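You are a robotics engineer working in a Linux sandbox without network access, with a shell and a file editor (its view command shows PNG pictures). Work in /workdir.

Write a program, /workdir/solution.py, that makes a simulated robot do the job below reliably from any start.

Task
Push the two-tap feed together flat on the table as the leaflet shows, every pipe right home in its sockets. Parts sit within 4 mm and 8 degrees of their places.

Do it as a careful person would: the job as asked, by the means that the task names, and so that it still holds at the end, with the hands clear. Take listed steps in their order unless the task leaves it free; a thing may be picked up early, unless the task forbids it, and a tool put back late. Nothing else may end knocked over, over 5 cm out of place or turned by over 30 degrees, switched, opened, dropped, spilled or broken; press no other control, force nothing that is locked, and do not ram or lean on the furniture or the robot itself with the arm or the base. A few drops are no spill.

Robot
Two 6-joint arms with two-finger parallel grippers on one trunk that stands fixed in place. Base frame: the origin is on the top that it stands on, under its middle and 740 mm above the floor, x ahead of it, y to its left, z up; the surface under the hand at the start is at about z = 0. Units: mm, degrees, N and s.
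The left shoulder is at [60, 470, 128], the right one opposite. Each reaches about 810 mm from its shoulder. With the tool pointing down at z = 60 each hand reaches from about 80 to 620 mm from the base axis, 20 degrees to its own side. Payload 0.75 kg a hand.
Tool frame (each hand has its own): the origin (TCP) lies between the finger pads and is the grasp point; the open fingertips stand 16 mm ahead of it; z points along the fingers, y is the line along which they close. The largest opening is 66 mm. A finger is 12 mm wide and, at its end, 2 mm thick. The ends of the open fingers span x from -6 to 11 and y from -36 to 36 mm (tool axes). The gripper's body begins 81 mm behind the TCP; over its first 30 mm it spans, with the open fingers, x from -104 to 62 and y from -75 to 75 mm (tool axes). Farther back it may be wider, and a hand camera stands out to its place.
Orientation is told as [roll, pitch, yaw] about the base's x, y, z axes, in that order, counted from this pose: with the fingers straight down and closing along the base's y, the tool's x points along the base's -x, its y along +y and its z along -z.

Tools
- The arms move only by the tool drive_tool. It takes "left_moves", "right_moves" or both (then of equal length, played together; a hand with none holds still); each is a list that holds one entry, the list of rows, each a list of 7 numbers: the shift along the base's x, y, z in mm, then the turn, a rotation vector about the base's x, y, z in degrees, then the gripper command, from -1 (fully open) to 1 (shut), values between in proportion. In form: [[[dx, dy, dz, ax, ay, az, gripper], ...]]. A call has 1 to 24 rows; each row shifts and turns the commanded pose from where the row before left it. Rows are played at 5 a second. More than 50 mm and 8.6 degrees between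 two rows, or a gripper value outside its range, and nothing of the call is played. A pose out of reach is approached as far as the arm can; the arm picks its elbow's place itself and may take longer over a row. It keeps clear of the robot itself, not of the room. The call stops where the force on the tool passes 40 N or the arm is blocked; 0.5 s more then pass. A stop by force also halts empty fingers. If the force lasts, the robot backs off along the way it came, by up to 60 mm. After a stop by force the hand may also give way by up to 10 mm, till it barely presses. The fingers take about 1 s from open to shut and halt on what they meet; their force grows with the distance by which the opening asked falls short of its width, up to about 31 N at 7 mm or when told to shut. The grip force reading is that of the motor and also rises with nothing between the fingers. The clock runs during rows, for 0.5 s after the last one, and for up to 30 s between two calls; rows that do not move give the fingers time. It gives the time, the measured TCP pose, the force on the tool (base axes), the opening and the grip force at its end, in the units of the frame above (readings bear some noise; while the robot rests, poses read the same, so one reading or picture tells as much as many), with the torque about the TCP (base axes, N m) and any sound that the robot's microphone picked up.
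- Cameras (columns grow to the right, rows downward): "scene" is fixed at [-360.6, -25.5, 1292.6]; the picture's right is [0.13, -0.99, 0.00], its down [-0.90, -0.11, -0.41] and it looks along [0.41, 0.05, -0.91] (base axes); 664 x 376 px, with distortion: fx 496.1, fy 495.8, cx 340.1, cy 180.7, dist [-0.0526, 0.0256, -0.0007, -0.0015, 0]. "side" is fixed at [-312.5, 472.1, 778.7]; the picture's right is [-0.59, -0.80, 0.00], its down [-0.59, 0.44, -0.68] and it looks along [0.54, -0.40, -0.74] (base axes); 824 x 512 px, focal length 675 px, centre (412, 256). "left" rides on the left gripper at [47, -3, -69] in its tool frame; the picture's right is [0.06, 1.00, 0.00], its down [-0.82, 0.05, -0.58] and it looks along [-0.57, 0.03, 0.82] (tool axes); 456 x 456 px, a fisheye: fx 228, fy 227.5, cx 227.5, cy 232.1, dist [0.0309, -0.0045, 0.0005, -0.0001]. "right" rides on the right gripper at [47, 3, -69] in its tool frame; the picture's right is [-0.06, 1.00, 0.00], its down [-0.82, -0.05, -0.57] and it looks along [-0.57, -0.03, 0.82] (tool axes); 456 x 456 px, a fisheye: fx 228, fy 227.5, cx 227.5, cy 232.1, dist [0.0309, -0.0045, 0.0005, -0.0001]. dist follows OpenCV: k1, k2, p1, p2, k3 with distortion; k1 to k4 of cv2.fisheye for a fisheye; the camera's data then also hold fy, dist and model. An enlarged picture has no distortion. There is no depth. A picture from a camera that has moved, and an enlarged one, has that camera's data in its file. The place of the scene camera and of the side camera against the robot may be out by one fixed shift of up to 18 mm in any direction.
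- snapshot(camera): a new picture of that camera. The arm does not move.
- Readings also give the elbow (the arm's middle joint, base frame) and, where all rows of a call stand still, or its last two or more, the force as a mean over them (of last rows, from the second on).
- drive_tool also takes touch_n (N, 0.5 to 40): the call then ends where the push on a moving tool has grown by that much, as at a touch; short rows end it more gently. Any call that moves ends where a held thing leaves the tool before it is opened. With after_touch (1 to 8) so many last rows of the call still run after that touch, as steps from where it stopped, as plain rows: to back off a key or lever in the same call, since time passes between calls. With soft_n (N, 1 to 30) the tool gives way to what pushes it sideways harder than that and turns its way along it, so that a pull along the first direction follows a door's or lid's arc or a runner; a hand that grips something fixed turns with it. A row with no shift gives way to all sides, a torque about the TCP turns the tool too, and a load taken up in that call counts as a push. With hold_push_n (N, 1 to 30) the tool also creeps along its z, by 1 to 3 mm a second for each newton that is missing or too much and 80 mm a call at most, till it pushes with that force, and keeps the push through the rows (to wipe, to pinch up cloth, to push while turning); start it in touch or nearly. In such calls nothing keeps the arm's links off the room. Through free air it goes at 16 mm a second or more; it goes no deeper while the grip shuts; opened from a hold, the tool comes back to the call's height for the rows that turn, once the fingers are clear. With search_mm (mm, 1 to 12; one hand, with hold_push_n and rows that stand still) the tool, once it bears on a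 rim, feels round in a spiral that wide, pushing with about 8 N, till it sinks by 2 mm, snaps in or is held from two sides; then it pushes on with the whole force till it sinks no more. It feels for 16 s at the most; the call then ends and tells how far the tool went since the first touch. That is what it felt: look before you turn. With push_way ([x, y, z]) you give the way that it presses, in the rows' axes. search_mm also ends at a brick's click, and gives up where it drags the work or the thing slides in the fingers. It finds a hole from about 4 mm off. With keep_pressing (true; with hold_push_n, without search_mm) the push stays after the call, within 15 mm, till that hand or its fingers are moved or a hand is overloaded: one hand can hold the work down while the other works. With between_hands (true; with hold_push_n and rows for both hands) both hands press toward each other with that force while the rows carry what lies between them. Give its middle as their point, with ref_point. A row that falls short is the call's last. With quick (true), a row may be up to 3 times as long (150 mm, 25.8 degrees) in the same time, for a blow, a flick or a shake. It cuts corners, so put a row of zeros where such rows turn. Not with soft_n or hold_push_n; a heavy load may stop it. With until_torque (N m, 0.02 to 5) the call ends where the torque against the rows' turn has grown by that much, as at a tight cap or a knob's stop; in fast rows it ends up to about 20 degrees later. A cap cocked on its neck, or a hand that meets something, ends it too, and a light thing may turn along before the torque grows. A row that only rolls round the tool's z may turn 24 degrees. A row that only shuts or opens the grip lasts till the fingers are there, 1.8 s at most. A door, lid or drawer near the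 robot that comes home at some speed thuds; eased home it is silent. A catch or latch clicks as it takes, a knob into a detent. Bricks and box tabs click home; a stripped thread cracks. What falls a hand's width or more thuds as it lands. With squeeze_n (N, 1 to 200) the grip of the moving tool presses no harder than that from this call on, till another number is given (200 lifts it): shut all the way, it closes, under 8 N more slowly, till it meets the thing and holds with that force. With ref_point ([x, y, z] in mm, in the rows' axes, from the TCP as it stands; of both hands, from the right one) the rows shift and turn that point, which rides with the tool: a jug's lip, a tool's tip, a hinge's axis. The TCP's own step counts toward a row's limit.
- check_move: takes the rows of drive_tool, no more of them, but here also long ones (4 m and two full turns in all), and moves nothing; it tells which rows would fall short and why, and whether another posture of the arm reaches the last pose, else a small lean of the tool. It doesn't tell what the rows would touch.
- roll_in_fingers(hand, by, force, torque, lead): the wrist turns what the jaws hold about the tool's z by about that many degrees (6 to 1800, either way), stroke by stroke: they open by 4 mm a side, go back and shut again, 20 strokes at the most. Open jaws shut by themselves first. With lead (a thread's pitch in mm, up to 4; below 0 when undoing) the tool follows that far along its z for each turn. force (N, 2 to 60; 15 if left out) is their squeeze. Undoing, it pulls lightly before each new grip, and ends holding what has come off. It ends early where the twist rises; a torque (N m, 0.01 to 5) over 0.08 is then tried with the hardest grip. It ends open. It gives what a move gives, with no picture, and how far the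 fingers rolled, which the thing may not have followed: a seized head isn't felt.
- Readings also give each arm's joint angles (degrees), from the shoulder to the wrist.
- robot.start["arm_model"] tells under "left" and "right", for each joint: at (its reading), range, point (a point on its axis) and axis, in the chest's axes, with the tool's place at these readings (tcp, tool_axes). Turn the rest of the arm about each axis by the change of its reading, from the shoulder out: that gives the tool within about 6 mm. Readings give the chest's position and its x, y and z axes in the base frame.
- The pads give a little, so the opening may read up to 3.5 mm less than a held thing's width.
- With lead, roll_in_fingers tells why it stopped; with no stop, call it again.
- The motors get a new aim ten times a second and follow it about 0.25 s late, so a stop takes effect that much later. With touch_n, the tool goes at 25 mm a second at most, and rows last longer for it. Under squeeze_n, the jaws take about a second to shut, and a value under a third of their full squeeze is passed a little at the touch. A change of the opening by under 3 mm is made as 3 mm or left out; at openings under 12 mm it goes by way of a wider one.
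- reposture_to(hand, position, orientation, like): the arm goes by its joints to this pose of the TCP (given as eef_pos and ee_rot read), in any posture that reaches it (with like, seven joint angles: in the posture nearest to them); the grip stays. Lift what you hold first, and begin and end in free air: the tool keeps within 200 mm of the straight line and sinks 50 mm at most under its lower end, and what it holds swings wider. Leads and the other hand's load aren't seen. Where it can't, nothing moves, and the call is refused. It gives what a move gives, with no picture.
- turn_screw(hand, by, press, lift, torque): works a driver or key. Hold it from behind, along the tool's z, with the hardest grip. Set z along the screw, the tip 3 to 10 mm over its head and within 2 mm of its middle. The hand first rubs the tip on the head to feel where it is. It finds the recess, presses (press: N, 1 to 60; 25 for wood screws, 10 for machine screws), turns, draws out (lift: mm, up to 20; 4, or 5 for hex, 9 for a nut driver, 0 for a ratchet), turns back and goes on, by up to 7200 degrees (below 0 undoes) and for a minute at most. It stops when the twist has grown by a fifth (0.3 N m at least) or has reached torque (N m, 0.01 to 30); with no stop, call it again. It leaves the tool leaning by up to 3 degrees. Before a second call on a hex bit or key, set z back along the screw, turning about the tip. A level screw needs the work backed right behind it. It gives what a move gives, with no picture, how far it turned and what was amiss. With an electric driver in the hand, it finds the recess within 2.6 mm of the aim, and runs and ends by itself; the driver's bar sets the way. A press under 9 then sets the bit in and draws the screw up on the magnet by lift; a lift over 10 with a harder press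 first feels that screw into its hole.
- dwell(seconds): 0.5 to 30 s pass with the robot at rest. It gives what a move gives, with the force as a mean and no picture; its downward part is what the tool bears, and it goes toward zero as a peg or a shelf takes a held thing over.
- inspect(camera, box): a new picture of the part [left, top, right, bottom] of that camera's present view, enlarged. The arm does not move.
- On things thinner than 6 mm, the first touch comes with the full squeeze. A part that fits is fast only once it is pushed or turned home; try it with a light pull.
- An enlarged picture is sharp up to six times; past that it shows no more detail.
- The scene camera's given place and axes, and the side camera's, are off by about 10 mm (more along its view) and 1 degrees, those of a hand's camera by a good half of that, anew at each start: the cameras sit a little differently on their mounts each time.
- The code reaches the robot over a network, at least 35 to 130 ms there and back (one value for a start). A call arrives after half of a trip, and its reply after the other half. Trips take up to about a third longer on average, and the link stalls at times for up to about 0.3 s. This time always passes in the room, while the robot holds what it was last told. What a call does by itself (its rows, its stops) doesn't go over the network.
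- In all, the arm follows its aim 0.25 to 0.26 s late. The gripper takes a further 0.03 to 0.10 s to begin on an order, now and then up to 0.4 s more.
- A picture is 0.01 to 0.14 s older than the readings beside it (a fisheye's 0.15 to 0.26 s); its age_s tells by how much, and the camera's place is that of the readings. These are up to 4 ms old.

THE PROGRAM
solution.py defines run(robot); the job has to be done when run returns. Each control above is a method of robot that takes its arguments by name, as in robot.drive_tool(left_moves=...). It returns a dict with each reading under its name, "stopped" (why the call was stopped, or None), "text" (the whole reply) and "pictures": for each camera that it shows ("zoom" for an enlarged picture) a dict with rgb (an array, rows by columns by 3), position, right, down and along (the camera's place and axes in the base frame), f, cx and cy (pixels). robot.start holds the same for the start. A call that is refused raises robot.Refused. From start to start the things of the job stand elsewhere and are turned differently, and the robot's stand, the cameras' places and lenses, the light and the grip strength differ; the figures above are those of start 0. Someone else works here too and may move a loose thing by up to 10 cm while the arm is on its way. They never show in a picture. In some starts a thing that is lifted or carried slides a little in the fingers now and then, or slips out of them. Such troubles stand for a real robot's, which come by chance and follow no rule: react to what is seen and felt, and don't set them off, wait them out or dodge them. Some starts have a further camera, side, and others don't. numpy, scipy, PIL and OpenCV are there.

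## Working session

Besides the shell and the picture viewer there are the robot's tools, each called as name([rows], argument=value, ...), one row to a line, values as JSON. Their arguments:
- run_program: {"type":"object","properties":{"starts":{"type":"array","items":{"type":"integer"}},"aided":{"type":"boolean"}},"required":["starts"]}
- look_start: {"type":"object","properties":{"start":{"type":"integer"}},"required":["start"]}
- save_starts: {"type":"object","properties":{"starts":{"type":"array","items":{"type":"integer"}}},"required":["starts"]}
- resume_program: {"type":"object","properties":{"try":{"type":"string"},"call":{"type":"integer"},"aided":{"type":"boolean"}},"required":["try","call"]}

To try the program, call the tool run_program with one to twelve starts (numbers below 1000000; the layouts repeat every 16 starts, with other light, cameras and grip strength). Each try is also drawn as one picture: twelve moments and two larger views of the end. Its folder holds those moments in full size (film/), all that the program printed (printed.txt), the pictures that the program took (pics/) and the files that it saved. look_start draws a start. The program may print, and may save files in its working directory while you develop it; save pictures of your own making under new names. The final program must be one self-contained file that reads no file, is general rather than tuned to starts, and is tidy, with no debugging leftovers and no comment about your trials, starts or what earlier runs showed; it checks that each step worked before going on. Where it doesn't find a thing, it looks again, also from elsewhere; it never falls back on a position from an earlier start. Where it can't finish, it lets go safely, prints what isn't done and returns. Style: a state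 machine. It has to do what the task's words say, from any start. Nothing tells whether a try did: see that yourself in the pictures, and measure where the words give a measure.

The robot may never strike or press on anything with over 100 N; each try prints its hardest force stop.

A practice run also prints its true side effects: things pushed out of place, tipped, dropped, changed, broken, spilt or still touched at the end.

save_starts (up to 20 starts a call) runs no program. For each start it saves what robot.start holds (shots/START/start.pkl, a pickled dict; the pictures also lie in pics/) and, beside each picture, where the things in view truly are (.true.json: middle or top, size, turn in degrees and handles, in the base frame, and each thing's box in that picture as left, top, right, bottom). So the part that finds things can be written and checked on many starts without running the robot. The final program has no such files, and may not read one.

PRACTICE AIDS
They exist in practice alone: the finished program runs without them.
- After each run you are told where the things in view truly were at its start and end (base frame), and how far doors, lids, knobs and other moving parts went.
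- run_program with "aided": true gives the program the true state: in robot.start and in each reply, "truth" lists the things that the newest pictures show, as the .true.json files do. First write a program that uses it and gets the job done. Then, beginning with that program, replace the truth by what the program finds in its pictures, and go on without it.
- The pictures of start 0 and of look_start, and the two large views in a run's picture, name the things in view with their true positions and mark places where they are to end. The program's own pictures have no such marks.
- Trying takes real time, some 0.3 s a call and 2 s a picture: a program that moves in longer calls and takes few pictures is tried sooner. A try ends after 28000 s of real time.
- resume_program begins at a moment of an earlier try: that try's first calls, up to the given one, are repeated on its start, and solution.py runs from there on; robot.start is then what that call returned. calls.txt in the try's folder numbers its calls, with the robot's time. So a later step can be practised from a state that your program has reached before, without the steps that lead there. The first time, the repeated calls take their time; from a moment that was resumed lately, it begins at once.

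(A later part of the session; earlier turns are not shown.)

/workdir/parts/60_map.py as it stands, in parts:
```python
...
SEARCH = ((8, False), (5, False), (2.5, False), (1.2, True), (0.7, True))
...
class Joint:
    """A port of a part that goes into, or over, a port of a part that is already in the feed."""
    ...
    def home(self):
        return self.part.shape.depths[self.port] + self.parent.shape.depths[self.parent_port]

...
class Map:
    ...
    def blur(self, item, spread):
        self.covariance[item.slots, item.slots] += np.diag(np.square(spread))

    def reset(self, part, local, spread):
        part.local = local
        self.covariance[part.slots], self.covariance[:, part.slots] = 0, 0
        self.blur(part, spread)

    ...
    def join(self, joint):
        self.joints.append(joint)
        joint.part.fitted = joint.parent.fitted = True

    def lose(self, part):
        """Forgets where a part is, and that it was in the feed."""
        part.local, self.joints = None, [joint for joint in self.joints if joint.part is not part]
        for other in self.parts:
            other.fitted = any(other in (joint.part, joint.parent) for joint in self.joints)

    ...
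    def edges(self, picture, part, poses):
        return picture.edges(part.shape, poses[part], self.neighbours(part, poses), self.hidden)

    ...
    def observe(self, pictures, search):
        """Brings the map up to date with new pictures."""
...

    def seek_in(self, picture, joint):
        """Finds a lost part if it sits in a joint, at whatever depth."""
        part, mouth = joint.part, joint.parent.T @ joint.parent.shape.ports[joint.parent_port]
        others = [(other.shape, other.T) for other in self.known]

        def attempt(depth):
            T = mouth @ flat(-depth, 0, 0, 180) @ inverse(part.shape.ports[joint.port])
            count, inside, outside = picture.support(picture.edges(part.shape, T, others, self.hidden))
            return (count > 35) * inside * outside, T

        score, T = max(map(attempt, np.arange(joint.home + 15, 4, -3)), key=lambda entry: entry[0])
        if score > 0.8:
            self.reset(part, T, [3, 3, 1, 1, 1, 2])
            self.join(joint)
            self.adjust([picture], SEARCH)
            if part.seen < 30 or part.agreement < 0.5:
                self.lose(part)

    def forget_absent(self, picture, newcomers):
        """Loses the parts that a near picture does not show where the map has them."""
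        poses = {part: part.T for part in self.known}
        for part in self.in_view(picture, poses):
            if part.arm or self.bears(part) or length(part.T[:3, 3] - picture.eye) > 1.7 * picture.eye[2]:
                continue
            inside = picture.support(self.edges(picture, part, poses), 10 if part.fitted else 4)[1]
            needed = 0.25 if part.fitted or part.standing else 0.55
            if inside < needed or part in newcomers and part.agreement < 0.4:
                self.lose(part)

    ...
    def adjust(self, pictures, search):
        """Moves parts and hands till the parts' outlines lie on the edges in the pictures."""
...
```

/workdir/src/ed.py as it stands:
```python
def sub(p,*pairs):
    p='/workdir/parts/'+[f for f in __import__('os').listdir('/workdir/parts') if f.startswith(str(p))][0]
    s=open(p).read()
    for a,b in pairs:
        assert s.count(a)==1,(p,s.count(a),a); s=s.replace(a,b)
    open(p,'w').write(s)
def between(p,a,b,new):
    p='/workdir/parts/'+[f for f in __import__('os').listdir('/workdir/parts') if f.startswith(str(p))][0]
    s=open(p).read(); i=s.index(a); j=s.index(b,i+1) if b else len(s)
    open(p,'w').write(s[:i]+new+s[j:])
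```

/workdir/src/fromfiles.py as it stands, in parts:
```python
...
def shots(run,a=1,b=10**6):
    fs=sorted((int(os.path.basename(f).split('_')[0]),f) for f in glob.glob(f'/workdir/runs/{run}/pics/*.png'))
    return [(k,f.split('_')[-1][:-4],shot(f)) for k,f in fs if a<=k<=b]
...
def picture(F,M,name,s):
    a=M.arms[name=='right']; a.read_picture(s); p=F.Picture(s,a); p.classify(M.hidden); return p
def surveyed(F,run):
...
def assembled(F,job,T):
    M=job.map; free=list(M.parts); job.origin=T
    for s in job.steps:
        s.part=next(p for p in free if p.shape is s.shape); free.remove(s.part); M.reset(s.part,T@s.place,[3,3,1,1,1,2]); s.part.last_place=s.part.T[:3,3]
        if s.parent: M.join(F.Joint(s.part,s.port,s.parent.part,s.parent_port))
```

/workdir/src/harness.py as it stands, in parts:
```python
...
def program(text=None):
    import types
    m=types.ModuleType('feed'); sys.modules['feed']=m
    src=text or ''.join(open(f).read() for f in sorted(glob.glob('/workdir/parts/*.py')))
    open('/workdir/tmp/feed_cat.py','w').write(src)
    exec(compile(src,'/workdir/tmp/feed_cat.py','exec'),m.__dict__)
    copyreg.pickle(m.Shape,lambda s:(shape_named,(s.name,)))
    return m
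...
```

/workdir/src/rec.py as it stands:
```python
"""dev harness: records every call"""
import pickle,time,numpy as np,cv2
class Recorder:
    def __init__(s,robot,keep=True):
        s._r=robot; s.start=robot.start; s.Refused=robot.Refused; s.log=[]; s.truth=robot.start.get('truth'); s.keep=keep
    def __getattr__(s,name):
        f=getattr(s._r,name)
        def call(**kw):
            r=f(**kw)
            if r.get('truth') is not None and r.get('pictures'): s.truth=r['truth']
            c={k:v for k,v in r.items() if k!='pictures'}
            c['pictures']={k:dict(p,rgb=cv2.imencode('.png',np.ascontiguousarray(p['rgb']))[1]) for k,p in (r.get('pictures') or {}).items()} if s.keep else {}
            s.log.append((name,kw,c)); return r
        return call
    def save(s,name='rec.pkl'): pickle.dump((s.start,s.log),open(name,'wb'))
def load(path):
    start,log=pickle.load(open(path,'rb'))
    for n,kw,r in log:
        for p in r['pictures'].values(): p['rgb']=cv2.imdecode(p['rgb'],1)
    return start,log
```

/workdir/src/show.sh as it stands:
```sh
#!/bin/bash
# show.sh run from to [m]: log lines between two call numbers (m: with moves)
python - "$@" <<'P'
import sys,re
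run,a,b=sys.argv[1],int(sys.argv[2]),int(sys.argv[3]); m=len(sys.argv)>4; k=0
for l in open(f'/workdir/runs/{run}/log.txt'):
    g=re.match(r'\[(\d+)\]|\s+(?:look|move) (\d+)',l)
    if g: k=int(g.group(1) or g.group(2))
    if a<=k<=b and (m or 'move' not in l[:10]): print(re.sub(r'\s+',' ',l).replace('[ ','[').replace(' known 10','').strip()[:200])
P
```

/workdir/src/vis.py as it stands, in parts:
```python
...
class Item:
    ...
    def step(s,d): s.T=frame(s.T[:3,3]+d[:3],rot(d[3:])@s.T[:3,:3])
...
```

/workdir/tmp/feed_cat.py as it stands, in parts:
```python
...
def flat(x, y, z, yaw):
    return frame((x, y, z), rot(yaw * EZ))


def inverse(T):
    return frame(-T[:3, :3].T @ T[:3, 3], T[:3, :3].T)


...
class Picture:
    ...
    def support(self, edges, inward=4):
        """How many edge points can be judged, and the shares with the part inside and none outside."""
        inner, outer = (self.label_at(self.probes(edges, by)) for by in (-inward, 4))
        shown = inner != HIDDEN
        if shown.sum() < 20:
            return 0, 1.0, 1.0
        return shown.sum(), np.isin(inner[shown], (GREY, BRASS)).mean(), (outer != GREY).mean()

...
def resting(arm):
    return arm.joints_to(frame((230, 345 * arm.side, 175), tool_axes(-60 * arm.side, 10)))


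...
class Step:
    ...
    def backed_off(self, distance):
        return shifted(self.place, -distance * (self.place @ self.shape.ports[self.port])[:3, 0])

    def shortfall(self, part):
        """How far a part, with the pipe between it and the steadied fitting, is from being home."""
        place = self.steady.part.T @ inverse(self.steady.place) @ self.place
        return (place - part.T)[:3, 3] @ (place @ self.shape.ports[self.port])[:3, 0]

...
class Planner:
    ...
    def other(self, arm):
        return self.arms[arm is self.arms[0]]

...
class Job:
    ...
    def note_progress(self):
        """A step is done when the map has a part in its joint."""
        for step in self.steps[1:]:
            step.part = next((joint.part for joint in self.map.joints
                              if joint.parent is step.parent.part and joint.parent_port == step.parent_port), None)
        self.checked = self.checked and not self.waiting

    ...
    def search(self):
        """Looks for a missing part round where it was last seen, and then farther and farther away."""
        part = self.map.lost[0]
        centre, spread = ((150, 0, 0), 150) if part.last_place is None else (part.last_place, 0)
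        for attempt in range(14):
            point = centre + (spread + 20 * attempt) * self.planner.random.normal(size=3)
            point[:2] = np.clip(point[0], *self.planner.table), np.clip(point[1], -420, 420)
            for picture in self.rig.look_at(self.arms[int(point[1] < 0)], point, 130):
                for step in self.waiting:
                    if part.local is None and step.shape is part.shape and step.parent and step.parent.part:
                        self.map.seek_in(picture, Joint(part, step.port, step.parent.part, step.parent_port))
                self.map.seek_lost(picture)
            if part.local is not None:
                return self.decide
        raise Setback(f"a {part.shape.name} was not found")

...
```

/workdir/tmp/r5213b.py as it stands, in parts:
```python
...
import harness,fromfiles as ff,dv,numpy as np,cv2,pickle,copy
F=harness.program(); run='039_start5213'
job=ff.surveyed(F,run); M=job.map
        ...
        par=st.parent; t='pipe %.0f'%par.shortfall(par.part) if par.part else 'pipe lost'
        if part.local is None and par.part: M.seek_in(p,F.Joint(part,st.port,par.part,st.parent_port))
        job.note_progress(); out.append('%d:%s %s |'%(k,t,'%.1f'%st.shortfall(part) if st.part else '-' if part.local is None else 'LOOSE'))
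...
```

```bash
cd /workdir && export OMP_NUM_THREADS=1 && cat > tmp/r5213c.py <<'E'
import sys,traceback; sys.path[:0]=['src','tmp']
import harness,fromfiles as ff,dv,numpy as np,cv2,pickle,copy
F=harness.program(); run='039_start5213'
job=ff.surveyed(F,run); M=job.map
ff.assembled(F,job,F.flat(192.5,2.7,16,-89)); job.rig.robot=None; job.pics=None
def pic(M,n,s):
    o=M.arms[n=='left']; o.joints=F.resting(o); p=ff.picture(F,M,n,s); M.observe([p],F.SEARCH); return p
for k,n,s in ff.shots(run,714,722): pic(M,n,s)
blob=pickle.dumps(job)
for i,ks in ((-2,(747,752,765,773,794)),(-3,(749,761,769,778,785,787,791))):
    for k in ks:
        _,n,s=ff.shots(run,k,k)[0]
        job=pickle.loads(blob); M=job.map; st=job.steps[i]; part=st.part; M.lose(part); job.note_progress(); p=pic(M,n,s); job.note_progress()
        par=st.parent; joint=F.Joint(part,st.port,par.part,st.parent_port)
        mouth=joint.parent.T@joint.parent.shape.ports[joint.parent_port]; others=[(o.shape,o.T) for o in M.known]
        res=[]
        for depth in np.arange(joint.home+15,4,-3):
            T=mouth@F.flat(-depth,0,0,180)@F.inverse(part.shape.ports[joint.port])
            c,a,b=p.support(p.edges(part.shape,T,others,M.hidden)); res.append('%d:%d/%.2f/%.2f'%(depth,c,a,b))
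        print(k,'%.0f'%par.shortfall(par.part),*res[:8])
E
python tmp/r5213c.py
```

```text
747 0 37:44/0.84/0.98 34:41/0.93/1.00 31:40/0.72/1.00 28:41/0.71/1.00 25:42/0.74/1.00 22:44/0.82/1.00 19:45/0.82/1.00 16:46/0.59/1.00
752 13 37:42/0.74/1.00 34:39/0.74/1.00 31:39/0.59/1.00 28:40/0.47/1.00 25:41/0.51/1.00 22:40/0.45/1.00 19:38/0.39/1.00 16:37/0.38/1.00
765 11 37:56/0.75/1.00 34:57/0.74/1.00 31:57/0.75/1.00 28:56/0.57/0.98 25:58/0.50/0.95 22:59/0.46/0.95 19:59/0.42/0.95 16:58/0.40/0.95
773 13 37:56/0.75/1.00 34:58/0.71/1.00 31:62/0.68/1.00 28:61/0.51/1.00 25:61/0.48/1.00 22:63/0.43/1.00 19:63/0.38/1.00 16:63/0.35/1.00
794 6 37:63/0.90/1.00 34:63/0.92/1.00 31:63/0.94/1.00 28:61/0.92/1.00 25:61/0.92/1.00 22:61/0.66/1.00 19:61/0.62/1.00 16:61/0.56/1.00
749 13 37:58/0.83/1.00 34:61/0.89/1.00 31:61/0.80/1.00 28:59/0.61/0.98 25:56/0.61/0.95 22:54/0.57/0.93 19:52/0.54/0.94 16:51/0.49/0.92
761 14 37:50/0.94/1.00 34:45/0.96/1.00 31:43/0.93/1.00 28:37/0.92/0.98 25:35/0.91/0.96 22:37/0.73/0.96 19:36/0.72/0.96 16:37/0.65/0.98
769 11 37:62/0.90/1.00 34:62/0.87/1.00 31:62/0.90/1.00 28:62/0.74/1.00 25:62/0.65/0.97 22:62/0.60/0.97 19:62/0.53/0.97 16:62/0.52/0.97
778 15 37:51/0.80/1.00 34:50/0.80/1.00 31:47/0.64/1.00 28:47/0.60/1.00 25:47/0.55/1.00 22:44/0.52/1.00 19:43/0.51/1.00 16:41/0.49/1.00
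785 14 37:62/0.84/1.00 34:62/0.89/1.00 31:62/0.90/1.00 28:62/0.66/1.00 25:62/0.63/0.98 22:62/0.58/0.97 19:62/0.56/0.98 16:62/0.50/0.98
787 15 37:62/0.87/1.00 34:62/0.87/1.00 31:62/0.84/1.00 28:62/0.69/1.00 25:62/0.66/1.00 22:62/0.61/1.00 19:62/0.56/1.00 16:62/0.53/1.00
791 6 37:64/0.88/1.00 34:62/0.89/1.00 31:62/0.89/1.00 28:62/0.90/1.00 25:62/0.89/1.00 22:62/0.65/0.98 19:62/0.60/0.98 16:61/0.56/0.98
```

```bash
cd /workdir && export OMP_NUM_THREADS=1 && cp tmp/parts_e25/60_map.py parts/ && cat src/ed.py && cat > tmp/e26.py <<'E'
import sys; sys.path.insert(0,'src')
from ed import sub,between
between(60,'    def seek_in(','    def forget_absent(','''    def seek_in(self, picture, joint, poses):
        """Finds a lost part if it sits in a joint, at about one of the given poses."""
        part, others = joint.part, [(other.shape, other.T) for other in self.known]

        def merit(T):
            count, inside, outside = picture.support(picture.edges(part.shape, T, others, self.hidden))
            return (count > 35) * inside * outside

        T = max(poses, key=merit)
        if merit(T) > 0.7:
            self.reset(part, T, [3, 3, 1, 1, 1, 2])
            self.join(joint)
            if joint.parent.shape.is_pipe:
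                self.blur(joint.parent, [10, 10, 1, 1, 1, 1])
            self.adjust([picture], SEARCH)
            if part.seen < 30 or part.agreement < 0.5:
                self.lose(part)

''')
sub(90,('''                        self.map.seek_in(picture, Joint(part, step.port, step.parent.part, step.parent_port))
''','''                        poses = [step.in_feed(step.backed_off(out)) for out in np.arange(0, step.depth - 4, 3)]
                        self.map.seek_in(picture, Joint(part, step.port, step.parent.part, step.parent_port), poses)
'''))
sub(70,('''    def shortfall(self, part):
        """How far a part, with the pipe between it and the steadied fitting, is from being home."""
        place = self.steady.part.T @ inverse(self.steady.place) @ self.place
''','''    def in_feed(self, place):
        """Where a place of the plan is, going by the steadied fitting."""
        return self.steady.part.T @ inverse(self.steady.place) @ place

    def shortfall(self, part):
        """How far a part, with the pipe between it and the steadied fitting, is from being home."""
        place = self.in_feed(self.place)
'''))
E
python tmp/e26.py && sed -i 's/M.seek_in(p,F.Joint(part,st.port,par.part,st.parent_port))/M.seek_in(p,F.Joint(part,st.port,par.part,st.parent_port),[st.in_feed(st.backed_off(o)) for o in np.arange(0,st.depth-4,3)])/' tmp/r5213b.py && python tmp/r5213b.py
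```

```text
def sub(p,*pairs):
    p='/workdir/parts/'+[f for f in __import__('os').listdir('/workdir/parts') if f.startswith(str(p))][0]
    s=open(p).read()
    for a,b in pairs:
        assert s.count(a)==1,(p,s.count(a),a); s=s.replace(a,b)
    open(p,'w').write(s)
def between(p,a,b,new):
    p='/workdir/parts/'+[f for f in __import__('os').listdir('/workdir/parts') if f.startswith(str(p))][0]
    s=open(p).read(); i=s.index(a); j=s.index(b,i+1) if b else len(s)
    open(p,'w').write(s[:i]+new+s[j:])
right socket 747:pipe 0 1.3 | 752:pipe 13 -0.6 | 765:pipe 11 -0.0 | 773:pipe 13 0.2 | 794:pipe 6 -0.3 |
left socket 749:pipe 13 2.2 | 761:pipe 14 3.3 | 769:pipe 11 1.4 | 778:pipe 15 1.3 | 785:pipe 14 1.9 | 787:pipe 15 2.4 | 791:pipe 6 1.4 |
```

```bash
cd /workdir && cp tmp/stub_solution.py solution.py && cat solution.py && awk 'length>120' parts/*.py | wc -l
```

```text
import sys; sys.path.insert(0,'/workdir/src')
import harness
def run(robot): harness.run(robot,verbose=2)
0
```

run_program(starts=[5208,5212,7049,7023,7094,7018], aided=true)

```text
start 5208: the program ran to its end; ended at 1731 s after 1005 calls; force stops 0; side effects: none; picture: runs/046_start5208/film.png
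truly, at the start (base frame, mm): feed tee middle [131.0, -14.0, 16.0], turned 142.0 degrees; long pipe middle [11.0, -218.0, 13.0], turned 83.0 degrees; feed elbow middle [148.0, -207.0, 16.0], turned -45.0 degrees; short pipe middle [-85.0, 117.0, 13.0], turned 109.0 degrees; brass-ended socket middle [10.0, 115.0, 16.0], turned 51.0 degrees; long pipe middle [46.0, -304.0, 13.0], turned 95.0 degrees; feed elbow middle [253.0, -286.0, 16.0], turned 169.0 degrees; short pipe middle [12.0, 325.0, 13.0], turned 103.0 degrees; brass-ended socket middle [147.0, 145.0, 16.0], turned 84.0 degrees; short pipe middle [227.0, 104.0, 13.0], turned 62.0 degrees
truly, at the end (base frame, mm): feed tee middle [194.0, 7.0, 16.0], turned -86.0 degrees; long pipe middle [174.0, 75.0, 16.0], turned -177.0 degrees; feed elbow middle [155.0, 127.0, 16.0], turned -176.0 degrees; short pipe middle [135.0, -133.0, 16.0], turned 93.0 degrees; brass-ended socket middle [100.0, -135.0, 16.0], turned 94.0 degrees; long pipe middle [184.0, -62.0, 16.0], turned -175.0 degrees; feed elbow middle [172.0, -116.0, 16.0], turned 94.0 degrees; short pipe middle [233.0, 9.0, 16.0], turned -86.0 degrees; brass-ended socket middle [81.0, 136.0, 16.0], turned 94.0 degrees; short pipe middle [116.0, 139.0, 16.0], turned 28.0 degrees
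Setback: a short pipe was not found
Setback: a short pipe was not found
Setback: a move was cut short: left hand out of reach, approached as far as the arm can
Setback: a move was cut short: left hand out of reach, approached as far as the arm can
...
Setback: a move was cut short: left hand out of reach, approached as far as the arm can
The feed is together.
END 1750s calls 1001 setbacks 10 nudges 2 known 10 tee [176.    3.4] -86.8  le 1.4(-1.4,0.1,0.2) re 0.4(0.4,0.3,-0.2) ls -0.0(-0.6,0.1,0.6) rs -0.3(-0.5,0.6,-0.4) bp -0.1(0.1,-0.1,-0.1)
TRUE tee-frame max 2.0 best-fit max 1.5 z (16.0, 16.0) | lp(-1.2,0.3) lp(0.1,0.7) el(-1.9,0.5) el(0.7,0.5) sp(-1.1,-0.1) sp(-0.5,-0.1) sp(0.7,0.1) so(-0.6,0.3) so(-0.9,0.3)

start 5212: the program ran to its end; ended at 1340 s after 767 calls; force stops 0; side effects: none; picture: runs/046_start5212/film.png
truly, at the start (base frame, mm): feed tee middle [150.0, -104.0, 16.0], turned 147.0 degrees; long pipe middle [235.0, 142.0, 13.0], turned -90.0 degrees; feed elbow middle [361.0, 308.0, 16.0], turned 72.0 degrees; short pipe middle [281.0, -277.0, 13.0], turned -101.0 degrees; brass-ended socket middle [180.0, -237.0, 16.0], turned -59.0 degrees; long pipe middle [270.0, 214.0, 13.0], turned -100.0 degrees; feed elbow middle [237.0, 18.0, 16.0], turned 39.0 degrees; short pipe middle [213.0, -392.0, 13.0], turned -82.0 degrees; brass-ended socket middle [268.0, -212.0, 16.0], turned -63.0 degrees; short pipe middle [-3.0, -172.0, 13.0], turned -157.0 degrees; two-tap feed leaflet middle [476.0, -49.0, 133.0], turned -93.0 degrees; folding rule middle [538.0, 420.0, 17.0], turned -78.0 degrees; duct tape middle [538.0, -550.0, 24.0], turned -90.0 degrees
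truly, at the end (base frame, mm): feed tee middle [178.0, 3.0, 16.0], turned -89.0 degrees; long pipe middle [164.0, -65.0, 16.0], turned -179.0 degrees; feed elbow middle [147.0, 124.0, 16.0], turned -180.0 degrees; short pipe middle [217.0, 4.0, 16.0], turned -89.0 degrees; brass-ended socket middle [78.0, -136.0, 16.0], turned 91.0 degrees; long pipe middle [162.0, 71.0, 16.0], turned 180.0 degrees; feed elbow middle [150.0, -119.0, 16.0], turned 92.0 degrees; short pipe middle [113.0, -135.0, 16.0], turned 91.0 degrees; brass-ended socket middle [74.0, 138.0, 16.0], turned 91.0 degrees; short pipe middle [109.0, 139.0, 16.0], turned -89.0 degrees; folding rule middle [538.0, 420.0, 17.0], turned -78.0 degrees; two-tap feed leaflet middle [476.0, -49.0, 133.0], turned -93.0 degrees; duct tape middle [538.0, -550.0, 24.0], turned -90.0 degrees
The feed is together.
END 1441s calls 763 setbacks 0 nudges 4 known 10 tee [162.6   3.4] -88.9  le -0.0(0.0,1.1,-0.4) re 0.8(0.8,1.2,0.8) ls -0.1(-0.4,1.2,-0.3) rs -0.1(1.5,1.4,0.4) bp 0.2(0.1,0.2,0.1)
TRUE tee-frame max 2.5 best-fit max 1.7 z (16.0, 16.0) | lp(-0.3,0.7) lp(-0.3,0.3) el(-1.0,2.1) el(1.0,0.9) sp(-1.2,1.9) sp(0.8,1.1) sp(-0.3,0.1) so(-0.8,2.4) so(1.2,1.6)

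start 7049: the program ran to its end; ended at 1255 s after 753 calls; force stops 0; side effects: none; picture: runs/046_start7049/film.png
truly, at the start (base frame, mm): feed tee middle [346.0, 1.0, 16.0], turned -58.0 degrees; long pipe middle [277.0, 143.0, 13.0], turned -74.0 degrees; feed elbow middle [28.0, 268.0, 16.0], turned 7.0 degrees; short pipe middle [154.0, -254.0, 13.0], turned -98.0 degrees; brass-ended socket middle [3.0, -122.0, 16.0], turned -55.0 degrees; long pipe middle [266.0, 222.0, 13.0], turned -76.0 degrees; feed elbow middle [218.0, 7.0, 16.0], turned -154.0 degrees; short pipe middle [338.0, -209.0, 13.0], turned -71.0 degrees; brass-ended socket middle [63.0, -317.0, 16.0], turned -94.0 degrees; short pipe middle [122.0, -151.0, 13.0], turned -167.0 degrees; two-tap feed leaflet middle [530.0, -1.0, 133.0], turned -90.0 degrees; folding rule middle [538.0, 420.0, 17.0], turned -78.0 degrees
truly, at the end (base frame, mm): feed tee middle [154.0, 2.0, 16.0], turned -89.0 degrees; long pipe middle [139.0, -67.0, 16.0], turned -179.0 degrees; feed elbow middle [121.0, 122.0, 16.0], turned 180.0 degrees; short pipe middle [86.0, -136.0, 16.0], turned 90.0 degrees; brass-ended socket middle [49.0, 138.0, 16.0], turned 90.0 degrees; long pipe middle [137.0, 70.0, 16.0], turned -179.0 degrees; feed elbow middle [124.0, -121.0, 16.0], turned 90.0 degrees; short pipe middle [84.0, 138.0, 16.0], turned -90.0 degrees; brass-ended socket middle [50.0, -136.0, 16.0], turned 91.0 degrees; short pipe middle [193.0, 2.0, 16.0], turned -179.0 degrees; folding rule middle [538.0, 420.0, 17.0], turned -78.0 degrees; duct tape middle [538.0, -550.0, 24.0], turned -90.0 degrees
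The feed is together.
END 1352s calls 749 setbacks 0 nudges 2 known 10 tee [143.6   2.9] -88.9  le 0.9(-0.9,0.0,-0.3) re 1.7(1.7,-0.8,-0.7) ls 0.2(-1.7,-0.2,-0.7) rs 0.8(0.7,-1.6,-0.5) bp 0.8(0.2,0.8,-0.2)
TRUE tee-frame max 2.4 best-fit max 1.8 z (16.0, 16.0) | lp(-0.3,-0.3) lp(0.7,-0.7) el(-0.1,0.1) el(2.0,-1.1) sp(-1.2,0.9) sp(0.8,-1.9) sp(0.7,0.1) so(-1.8,1.4) so(0.2,-2.4)

start 7023: the program ran to its end; ended at 1205 s after 676 calls; force stops 0; side effects: none; picture: runs/046_start7023/film.png
truly, at the start (base frame, mm): feed tee middle [322.0, -193.0, 16.0], turned -155.0 degrees; long pipe middle [241.0, 60.0, 13.0], turned -116.0 degrees; feed elbow middle [91.0, 82.0, 16.0], turned 2.0 degrees; short pipe middle [230.0, -282.0, 13.0], turned -95.0 degrees; brass-ended socket middle [89.0, -222.0, 16.0], turned -104.0 degrees; long pipe middle [277.0, 261.0, 13.0], turned -66.0 degrees; feed elbow middle [163.0, -108.0, 16.0], turned -63.0 degrees; short pipe middle [319.0, -309.0, 13.0], turned -95.0 degrees; brass-ended socket middle [177.0, -346.0, 16.0], turned -78.0 degrees; short pipe middle [6.0, -171.0, 13.0], turned -146.0 degrees; two-tap feed leaflet middle [524.0, -65.0, 133.0], turned -95.0 degrees; duct tape middle [538.0, -550.0, 24.0], turned -90.0 degrees
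truly, at the end (base frame, mm): feed tee middle [227.0, -8.0, 16.0], turned -92.0 degrees; long pipe middle [210.0, -76.0, 16.0], turned 179.0 degrees; feed elbow middle [201.0, 115.0, 16.0], turned 178.0 degrees; short pipe middle [267.0, -10.0, 16.0], turned -92.0 degrees; brass-ended socket middle [129.0, 132.0, 16.0], turned 89.0 degrees; long pipe middle [214.0, 62.0, 16.0], turned 177.0 degrees; feed elbow middle [193.0, -128.0, 16.0], turned 88.0 degrees; short pipe middle [155.0, -142.0, 16.0], turned 88.0 degrees; brass-ended socket middle [120.0, -140.0, 16.0], turned 88.0 degrees; short pipe middle [164.0, 132.0, 16.0], turned 89.0 degrees; folding rule middle [538.0, 420.0, 17.0], turned -78.0 degrees; duct tape middle [538.0, -550.0, 24.0], turned -90.0 degrees; two-tap feed leaflet middle [524.0, -65.0, 133.0], turned -95.0 degrees
The feed is together.
END 1251s calls 672 setbacks 0 nudges 2 known 10 tee [213.5  -6.7] -91.6  le 1.8(-1.8,1.5,-0.2) re 0.1(0.1,1.0,-0.1) ls -0.1(-1.7,1.6,0.2) rs -0.1(-0.4,1.1,-0.5) bp 1.0(0.2,1.0,-0.1)
TRUE tee-frame max 1.8 best-fit max 1.4 z (16.0, 16.0) | lp(-1.5,0.1) lp(0.6,0.9) el(-1.5,0.7) el(0.6,1.2) sp(-1.7,0.7) sp(0.4,1.2) sp(0.6,1.1) so(-0.5,1.2) so(-0.3,1.7)

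start 7094: the program ran to its end; ended at 1373 s after 845 calls; force stops 0; side effects: none; picture: runs/046_start7094/film.png
truly, at the start (base frame, mm): feed tee middle [296.0, 55.0, 16.0], turned -78.0 degrees; long pipe middle [185.0, 73.0, 13.0], turned -117.0 degrees; feed elbow middle [118.0, 283.0, 16.0], turned 96.0 degrees; short pipe middle [279.0, -147.0, 13.0], turned -80.0 degrees; brass-ended socket middle [263.0, -202.0, 16.0], turned -102.0 degrees; long pipe middle [363.0, 181.0, 13.0], turned -84.0 degrees; feed elbow middle [25.0, 111.0, 16.0], turned -154.0 degrees; short pipe middle [189.0, -347.0, 13.0], turned -69.0 degrees; brass-ended socket middle [118.0, -218.0, 16.0], turned -84.0 degrees; short pipe middle [142.0, -107.0, 13.0], turned -161.0 degrees; two-tap feed leaflet middle [503.0, -101.0, 133.0], turned -80.0 degrees; folding rule middle [538.0, 420.0, 17.0], turned -78.0 degrees
truly, at the end (base frame, mm): feed tee middle [170.0, -1.0, 16.0], turned -92.0 degrees; long pipe middle [157.0, 68.0, 16.0], turned -2.0 degrees; feed elbow middle [143.0, 121.0, 16.0], turned 178.0 degrees; short pipe middle [209.0, -2.0, 16.0], turned 88.0 degrees; brass-ended socket middle [70.0, 141.0, 16.0], turned 85.0 degrees; long pipe middle [153.0, -68.0, 16.0], turned 178.0 degrees; feed elbow middle [135.0, -120.0, 16.0], turned 87.0 degrees; short pipe middle [97.0, -134.0, 16.0], turned 86.0 degrees; brass-ended socket middle [61.0, -132.0, 16.0], turned 88.0 degrees; short pipe middle [106.0, 138.0, 16.0], turned -171.0 degrees; folding rule middle [538.0, 420.0, 17.0], turned -78.0 degrees; two-tap feed leaflet middle [503.0, -101.0, 133.0], turned -80.0 degrees; duct tape middle [538.0, -550.0, 24.0], turned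 -90.0 degrees
The feed is together.
END 1576s calls 841 setbacks 0 nudges 3 known 10 tee [152.3  -0.9] -91.5  le 0.2(-0.2,1.2,-1.0) re 0.2(0.2,0.2,-0.4) ls 1.0(-2.2,0.2,-1.6) rs 0.9(-0.9,-0.7,-0.7) bp 0.7(-0.0,0.7,0.1)
TRUE tee-frame max 2.6 best-fit max 1.9 z (16.0, 16.0) | lp(-0.5,0.1) lp(-0.4,0.8) el(-0.5,-0.2) el(-0.4,0.2) sp(-0.7,-0.3) sp(-0.5,0.2) sp(-0.4,0.1) so(-2.4,-0.9) so(-1.3,-0.4)

start 7018: the program ran to its end; ended at 1436 s after 841 calls; force stops 0; side effects: none; picture: runs/046_start7018/film.png
truly, at the start (base frame, mm): feed tee middle [328.0, 19.0, 16.0], turned -178.0 degrees; long pipe middle [298.0, 251.0, 13.0], turned -113.0 degrees; feed elbow middle [238.0, 151.0, 16.0], turned -45.0 degrees; short pipe middle [265.0, -148.0, 13.0], turned -77.0 degrees; brass-ended socket middle [121.0, -33.0, 16.0], turned -110.0 degrees; long pipe middle [168.0, 341.0, 13.0], turned -90.0 degrees; feed elbow middle [62.0, 140.0, 16.0], turned 16.0 degrees; short pipe middle [174.0, -137.0, 13.0], turned -89.0 degrees; brass-ended socket middle [167.0, -224.0, 16.0], turned -80.0 degrees; short pipe middle [50.0, -170.0, 13.0], turned -179.0 degrees; two-tap feed leaflet middle [515.0, 164.0, 133.0], turned -84.0 degrees; duct tape middle [538.0, -450.0, 24.0], turned -90.0 degrees
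truly, at the end (base frame, mm): feed tee middle [168.0, -6.0, 16.0], turned -89.0 degrees; long pipe middle [154.0, -75.0, 16.0], turned -179.0 degrees; feed elbow middle [140.0, -128.0, 16.0], turned 92.0 degrees; short pipe middle [96.0, 128.0, 16.0], turned -88.0 degrees; brass-ended socket middle [61.0, 127.0, 16.0], turned 92.0 degrees; long pipe middle [151.0, 62.0, 16.0], turned 1.0 degrees; feed elbow middle [134.0, 114.0, 16.0], turned -178.0 degrees; short pipe middle [207.0, -5.0, 16.0], turned -89.0 degrees; brass-ended socket middle [67.0, -145.0, 16.0], turned 92.0 degrees; short pipe middle [102.0, -145.0, 16.0], turned 159.0 degrees; two-tap feed leaflet middle [515.0, 164.0, 133.0], turned -84.0 degrees; duct tape middle [538.0, -450.0, 24.0], turned -90.0 degrees; folding rule middle [538.0, 520.0, 17.0], turned -78.0 degrees
The feed is together.
END 1474s calls 837 setbacks 0 nudges 4 known 10 tee [153.2  -7.4] -89.1  le 0.1(-0.1,-0.4,0.3) re 1.3(1.3,0.3,0.3) ls -0.3(0.5,-0.1,0.5) rs 0.4(2.0,-0.1,0.5) bp 1.2(0.1,1.2,-0.1)
TRUE tee-frame max 1.8 best-fit max 1.2 z (16.0, 16.0) | lp(-0.3,-0.3) lp(0.7,0.3) el(-0.1,-0.9) el(1.0,0.9) sp(0.8,-1.2) sp(1.8,0.1) sp(-0.3,0.1) so(1.2,-0.7) so(1.2,0.6)
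```

```bash
cd /workdir && grep -v '^ ' runs/046_start5208/log.txt | cut -c1-170 | head -90
```

```text
[0] DECIDE     (0s) 
[0] CALIBRATE     (0s) 
[26] DECIDE     (42s) 
[26] SURVEY     (42s) 
[52] DECIDE     (80s) 
[52] SEARCH     (80s) 
Setback: a short pipe was not found
[95] RECOVER     (154s) 
[95] DECIDE     (154s) 
[95] SEARCH     (154s) 
Setback: a short pipe was not found
[129] RECOVER     (200s) 
[129] DECIDE     (200s) 
[129] SEARCH     (200s) 
[146] DECIDE     (223s) 
[146] CARRY tee tee left  (224s) 
[159] DECIDE tee tee left  (241s) 
[159] CLEAR left long pipe long pipe   (241s) 
[159] CARRY left long pipe short pipe left  (241s) 
[176] DECIDE left long pipe short pipe left  (257s) tee [150.8  -0.3] -89.7 
[176] CLEAR left long pipe long pipe   (257s) 
[176] CARRY left long pipe socket left  (257s) 
[191] DECIDE left long pipe socket left  (272s) tee [151.1  -0.7] -89.8 
[191] RELAY left long pipe long pipe   (272s) 
[191] CARRY left long pipe long pipe right  (272s) 
[212] DECIDE left long pipe long pipe right  (301s) tee [150.7  -1.7] -89.6 
[212] FETCH left long pipe long pipe left  (301s) 
[226] HOLD left long pipe long pipe left  (323s) 
[236] LINE_UP left long pipe long pipe left  (337s) 
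[242] ENTER left long pipe long pipe left  (344s) 
[247] SLIDE_ON left long pipe long pipe left  (354s) 
[249] PUSH left long pipe long pipe left  (359s) 
[261] RELEASE left long pipe long pipe left  (373s) 
[266] DECIDE left long pipe long pipe left  (378s) tee [156.1  -3.9] -89.4 
[266] CLEAR right long pipe long pipe right  (378s) 
[266] CARRY right long pipe elbow right  (378s) 
[284] DECIDE right long pipe elbow right  (398s) tee [156.   -3.9] -89.3  llp 0.5(-0.5,-0.1,0.1)
[284] FETCH right long pipe long pipe right  (398s) 
[297] HOLD right long pipe long pipe right  (417s) 
[307] LINE_UP right long pipe long pipe right  (429s) 
[313] ENTER right long pipe long pipe right  (436s) 
[318] SLIDE_ON right long pipe long pipe right  (446s) 
[321] PUSH right long pipe long pipe right  (453s) 
[325] RELEASE right long pipe long pipe right  (458s) 
[330] DECIDE right long pipe long pipe right  (463s) tee [156.4  -2.8] -89.3  llp 0.3(-0.3,-0.4,0.3)
[330] RELAY left elbow elbow   (463s) 
[330] CARRY left elbow elbow right  (463s) 
[345] DECIDE left elbow elbow right  (482s) tee [155.7  -2.5] -89.3  llp -0.0(0.0,0.4,-0.3) rlp 1.0(1.0,0.2,0.2)
[345] FETCH left elbow elbow left  (482s) 
[361] HOLD left elbow elbow left  (512s) 
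[377] LINE_UP left elbow elbow left  (539s) 
[382] ENTER left elbow elbow left  (546s) 
[386] SLIDE_ON left elbow elbow left  (557s) 
[388] PUSH left elbow elbow left  (564s) 
[400] RELEASE left elbow elbow left  (586s) 
[405] DECIDE left elbow elbow left  (592s) tee [159.2  -9.4] -88.9  llp 1.0(-1.0,-0.1,-0.1) rlp 0.7(0.7,0.0,0.1)
[405] FETCH right elbow elbow right  (592s) 
[415] HOLD right elbow elbow right  (608s) 
[433] LINE_UP right elbow elbow right  (641s) 
[443] ENTER right elbow elbow right  (656s) 
[447] SLIDE_ON right elbow elbow right  (668s) 
[450] PUSH right elbow elbow right  (681s) 
[462] RELEASE right elbow elbow right  (704s) 
[467] DECIDE right elbow elbow right  (710s) tee [166.6   0.8] -89.7  rlp 1.2(1.2,-0.2,-0.3) le 0.8(-0.8,-1.8,1.2)
[467] CLEAR left short pipe short pipe left  (710s) 
[467] CARRY left short pipe socket left  (710s) 
[486] DECIDE left short pipe socket left  (743s) tee [166.5   0.8] -89.6  le -0.0(0.0,-1.2,1.1) re 1.1(1.1,-0.7,-0.4)
[486] FETCH left short pipe short pipe left  (743s) 
Setback: a move was cut short: left hand out of reach, approached as far as the arm can
[492] RECOVER left short pipe short pipe left  (752s) 
[495] DECIDE left short pipe short pipe left  (754s) tee [166.6   0.7] -89.5  le 0.1(-0.1,-1.1,1.0) re 1.0(1.0,-0.7,-0.4)
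[495] FETCH left short pipe short pipe left  (754s) 
[506] HOLD left short pipe short pipe left  (773s) 
[515] LINE_UP left short pipe short pipe left  (791s) 
[525] ENTER left short pipe short pipe left  (811s) 
[535] BACK_OFF left short pipe short pipe left  (848s) 
[539] LINE_UP left short pipe short pipe left  (857s) 
[545] ENTER left short pipe short pipe left  (868s) 
[555] BACK_OFF left short pipe short pipe left  (904s) 
[558] LINE_UP left short pipe short pipe left  (909s) 
[568] ENTER left short pipe short pipe left  (926s) 
[578] BACK_OFF left short pipe short pipe left  (973s) 
[581] LINE_UP left short pipe short pipe left  (979s) 
[586] ENTER left short pipe short pipe left  (987s) 
[597] BACK_OFF left short pipe short pipe left  (1020s) 
[601] LINE_UP left short pipe short pipe left  (1029s) 
[606] ENTER left short pipe short pipe left  (1037s) 
[614] SLIDE_ON left short pipe short pipe left  (1062s) 
[618] PUSH left short pipe short pipe left  (1077s) 
[622] RELEASE left short pipe short pipe left  (1084s) 
```

View /workdir/runs/046_start5208/film.png

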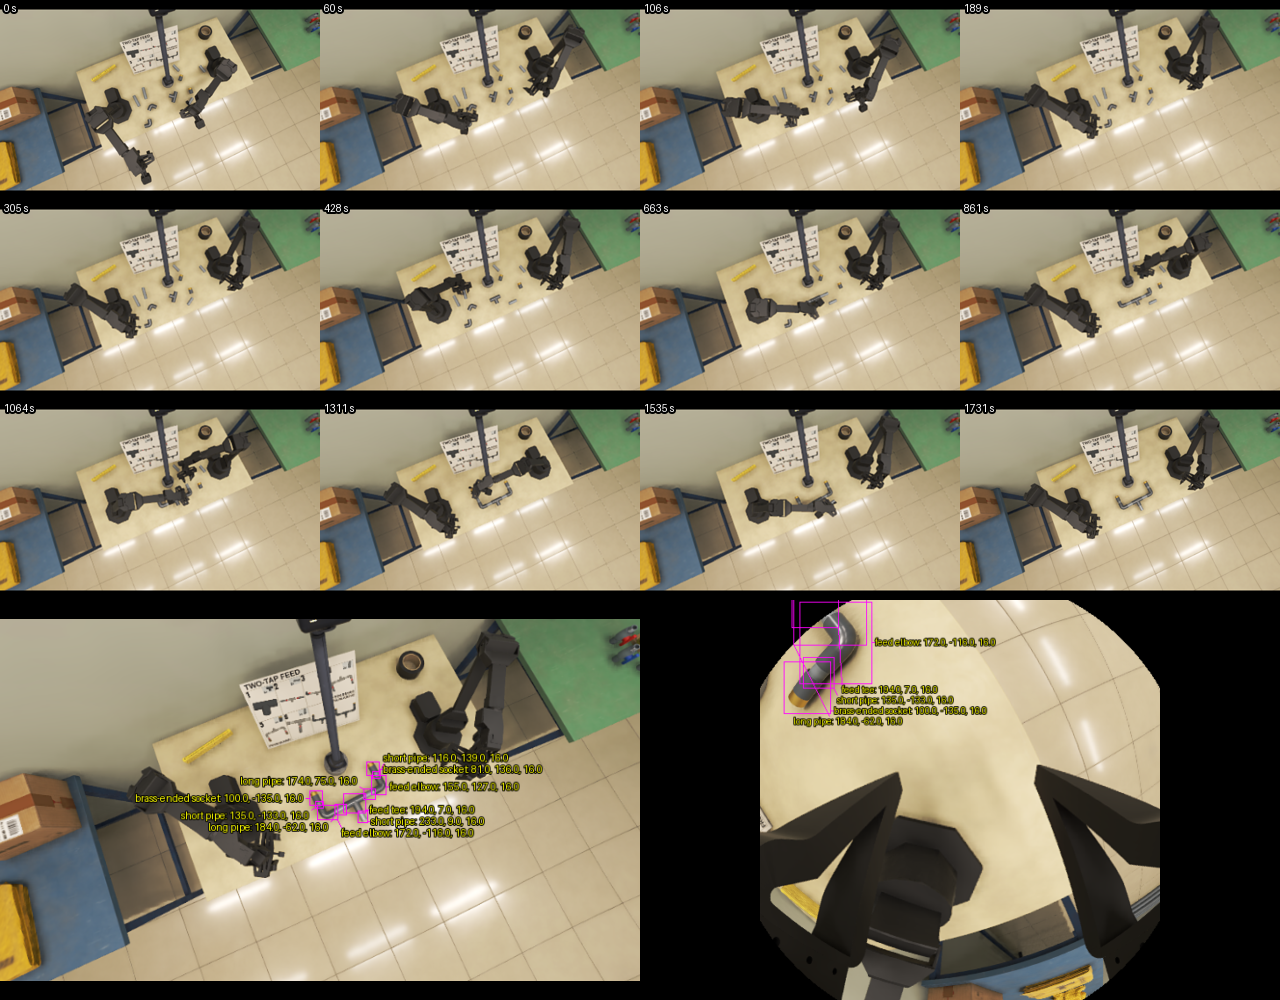

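```bash
cd /workdir && export OMP_NUM_THREADS=1 && grep -v '^ ' runs/046_start5208/log.txt | cut -c1-150 | tail -n +91 | grep -B1 -A0 Setback; bash src/show.sh 046_start5208 26 146 | cut -c1-100 | tr '\n' ';'; cat tmp/t5.py; cat src/replay.py; cat src/rec.py
```

```text
[824] CARRY branch pipe short pipe left  (1492s) 
Setback: a move was cut short: left hand out of reach, approached as far as the arm can
--
[834] FETCH branch pipe short pipe left  (1508s) 
Setback: a move was cut short: left hand out of reach, approached as far as the arm can
--
[841] CARRY branch pipe short pipe left  (1513s) 
Setback: a move was cut short: left hand out of reach, approached as far as the arm can
--
[845] CARRY branch pipe short pipe left  (1515s) 
Setback: a move was cut short: left hand out of reach, approached as far as the arm can
--
[850] CARRY branch pipe short pipe left  (1521s) 
Setback: a move was cut short: left hand out of reach, approached as far as the arm can
--
[857] CARRY branch pipe short pipe left  (1525s) 
Setback: a move was cut short: left hand out of reach, approached as far as the arm can
--
[864] CARRY branch pipe short pipe left  (1532s) 
Setback: a move was cut short: left hand out of reach, approached as far as the arm can
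[26] DECIDE (42s);[26] SURVEY (42s);look 28 l known 4;look 30 r known 8;look 32 l known 8;look 34 r known 9;look 37 l known 9;look 40 r known 9;look 42 l known 9;look 44 r known 9;look 46 l known 9;look 48 r known 9;look 50 l known 9;look 52 r known 9;[52] DECIDE (80s);[52] SEARCH (80s);look 55 l known 9;look 61 r known 9;look 66 l known 9;look 69 r known 9;look 72 l known 9;look 75 r known 9;look 78 l known 9;look 81 r known 9;look 84 l known 9;look 86 l known 9;look 88 l known 9;look 91 r known 9;look 93 r known 9;look 95 r known 9;Setback: a short pipe was not found;[95] RECOVER (154s);[95] DECIDE (154s);[95] SEARCH (154s);look 98 l known 9;look 100 l known 9;look 103 r known 9;look 105 r known 9;look 107 r known 8;look 110 l known 8;look 112 l known 8;look 114 l known 8;look 117 r known 8;look 120 l known 8;look 123 r known 8;look 125 r known 9;look 127 r known 9;look 129 r known 9;Setback: a short pipe was not found;[129] RECOVER (200s);[129] DECIDE (200s);[129] SEARCH (200s);look 131 r known 9;look 133 r known 9;look 135 r known 9;look 138 l known 9;look 140 l known 9;look 142 l known 9;look 144 l known 9;look 146 l;[146] DECIDE (223s);[146] CARRY tee tee left (224s);import sys,pickle,gzip; sys.path[:0]=['src','tmp']
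import harness,numpy as np
F=harness.program(); np.set_printoptions(precision=1,suppress=True,linewidth=200)
for run in sys.argv[1:]:
    start,log=pickle.load(open(f'runs/{run}/rec.pkl','rb'))
    for k,(n,kw,r) in enumerate(log):
        key=[x for x in r if 'out of reach' in x]
        if key:
            print(run,k+1,key,r[key[0]]); side='right' if 'right' in key[0] else 'left'
            prev=[x for x in log[:k] if x[0]=='drive_tool'][-1][2]
            for q in (prev,r): print('  ',q[side+'_eef_pos'],q[side+'_ee_rot'],q[side+'_joint angles'],'other',q[('left' if side=='right' else 'right')+'_eef_pos'])
            rows=np.array(kw[side+'_moves'][0]); print('  rows',len(rows),rows.sum(0))
"""feeds a recorded try's readings and pictures to the present Map, from a checkpoint on"""
import sys,pickle,gzip,time,os; sys.path.insert(0,'/workdir/src')
import harness,rec,dv; import numpy as np,cv2
def replay(run,first,last,verbose=1,hook=None,F=None,save=()):
    F=F or harness.program(); path=f'/workdir/runs/{run}'
    start,log=pickle.load(open(path+'/rec.pkl','rb')); points=pickle.load(gzip.open(path+'/points.pkl'))
    k0,_,blob=[p for p in points if p[0]<=first][-1]; job=pickle.loads(blob); M=job.map; arms=M.arms
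    if not hasattr(M,'stir'): M.stir=0.
    for p in M.known: p.last_place=p.T[:3,3]
    slides=[]; fs=F.Map.find_slides
    def fs2(self,pics):
        before={p:p.T for p in self.known}; r=fs(self,pics)
        slides.extend('%s slid %.0f'%(p.shape.name,F.length((p.T-T)[:3,3])) for p,T in before.items() if F.length((p.T-T)[:3,3])>1); return r
    F.Map.find_slides=fs2
    pics=[]; stats=[]
    for k in range(k0,min(last,len(log))):
        name,kw,r=log[k]
        if name=='snapshot':
            a=arms[kw['camera']=='right']; s=dict(r['pictures'][a.name]); s['rgb']=cv2.imdecode(s['rgb'],1); a.read_picture(s); pics.append((F.Picture(s,a),r.get('truth') or [])); pics[-1][0].classify(M.hidden)
            if k+1<len(log) and log[k+1][0]=='snapshot' and len(pics)<2 and log[k+1][1]!=kw and not any(p[0]==k+1 for p in points): continue
            t=time.time(); M.observe([p for p,_ in pics],F.SEARCH); t=time.time()-t; truth=sum([x for _,x in pics],[])
            seen=[p for p in M.known if p.seen>12]; e=np.array([dv.part_error(p,truth) for p in seen]).reshape(-1,3); ok=np.isfinite(e[:,0])&(F.length(e)<40)
            e=e[ok]; seen=[p for p,o in zip(seen,ok) if o]; e=e-np.median(e,0) if len(e) else e
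            agree=sum(p.seen for p in seen)/max(1,sum(p.seen/p.agreement for p in seen)); worst=F.length(e).max() if len(e) else 0
            stats.append((k+1,agree,worst,t))
            if verbose>1 or verbose and (slides or worst>2.5 or agree<.55): print(k+1,'agree %.2f worst %.1f'%(agree,worst),seen and seen[F.length(e).argmax()].shape.name,*slides,'lost %d'%len(M.lost) if M.lost else '')
            if hook: hook(k+1,M,[p for p,_ in pics],truth)
            if k+1 in save:
                for p,_ in pics: cv2.imwrite(f'/workdir/tmp/r{k+1}_{p.arm.name}.png',dv.overlay(M,p,2,gamma=.8)); cv2.imwrite(f'/workdir/tmp/l{k+1}_{p.arm.name}.png',dv.overlay(M,p,2,True,gamma=.8))
            pics=[]; slides.clear()
        elif name=='drive_tool':
            for a in arms:
                a.read(r); rows=kw.get(a.name+'_moves')
                if not rows: continue
                g=rows[0][-1][6]
                if g==1 and a.grip<1 and 21<a.opening<34:
                    M.attach(min((p for p in M.known if p.shape.is_pipe==(a.opening<27.5) and not p.arm),key=lambda p:F.length(p.balls[:,:3]-a.tool[:3,3]).min()),a)
                elif a.held and (g<1 or a.opening<18):
                    p=a.held; T=p.T; a.held=None; M.lay(p,T,3.0)
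                elif a.held and len(rows[0])>12 and not a.held.fitted: M.blur(a.held,[3,0,2,0,3,0])
                a.grip=g
        for kk,_,blob in points:
            if kk==k+1:
                O=pickle.loads(blob).map
                for p,o in zip(M.parts,O.parts):
                    p.fitted=o.fitted
                    if p.shape.is_pipe and p.local is not None and o.local is not None and p.T[:3,0]@o.T[:3,0]<0: p.local=p.local@F.flat(0,0,0,180)
                M.joints=[F.Joint(M.parts[O.parts.index(j.part)],j.port,M.parts[O.parts.index(j.parent)],j.parent_port) for j in O.joints]
                if M.leaflet is None: M.leaflet=O.leaflet
    F.Map.find_slides=fs
    s=np.array(stats); print(run,len(s),'looks; agree',np.percentile(s[:,1],[0,10,50]).round(2).tolist(),'worst',np.percentile(s[:,2],[50,90,100]).round(1).tolist(),'time %.1f'%s[:,3].mean())
    return M
if __name__=='__main__': replay(sys.argv[1],int(sys.argv[2]),int(sys.argv[3]),int(sys.argv[4]) if len(sys.argv)>4 else 1,save=list(map(int,sys.argv[5:])))
"""dev harness: records every call"""
import pickle,time,numpy as np,cv2
class Recorder:
    def __init__(s,robot,keep=True):
        s._r=robot; s.start=robot.start; s.Refused=robot.Refused; s.log=[]; s.truth=robot.start.get('truth'); s.keep=keep
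    def __getattr__(s,name):
        f=getattr(s._r,name)
        def call(**kw):
            r=f(**kw)
            if r.get('truth') is not None and r.get('pictures'): s.truth=r['truth']
            c={k:v for k,v in r.items() if k!='pictures'}
            c['pictures']={k:dict(p,rgb=cv2.imencode('.png',np.ascontiguousarray(p['rgb']))[1]) for k,p in (r.get('pictures') or {}).items()} if s.keep else {}
            s.log.append((name,kw,c)); return r
        return call
    def save(s,name='rec.pkl'): pickle.dump((s.start,s.log),open(name,'wb'))
def load(path):
    start,log=pickle.load(open(path,'rb'))
    for n,kw,r in log:
        for p in r['pictures'].values(): p['rgb']=cv2.imdecode(p['rgb'],1)
    return start,log
```

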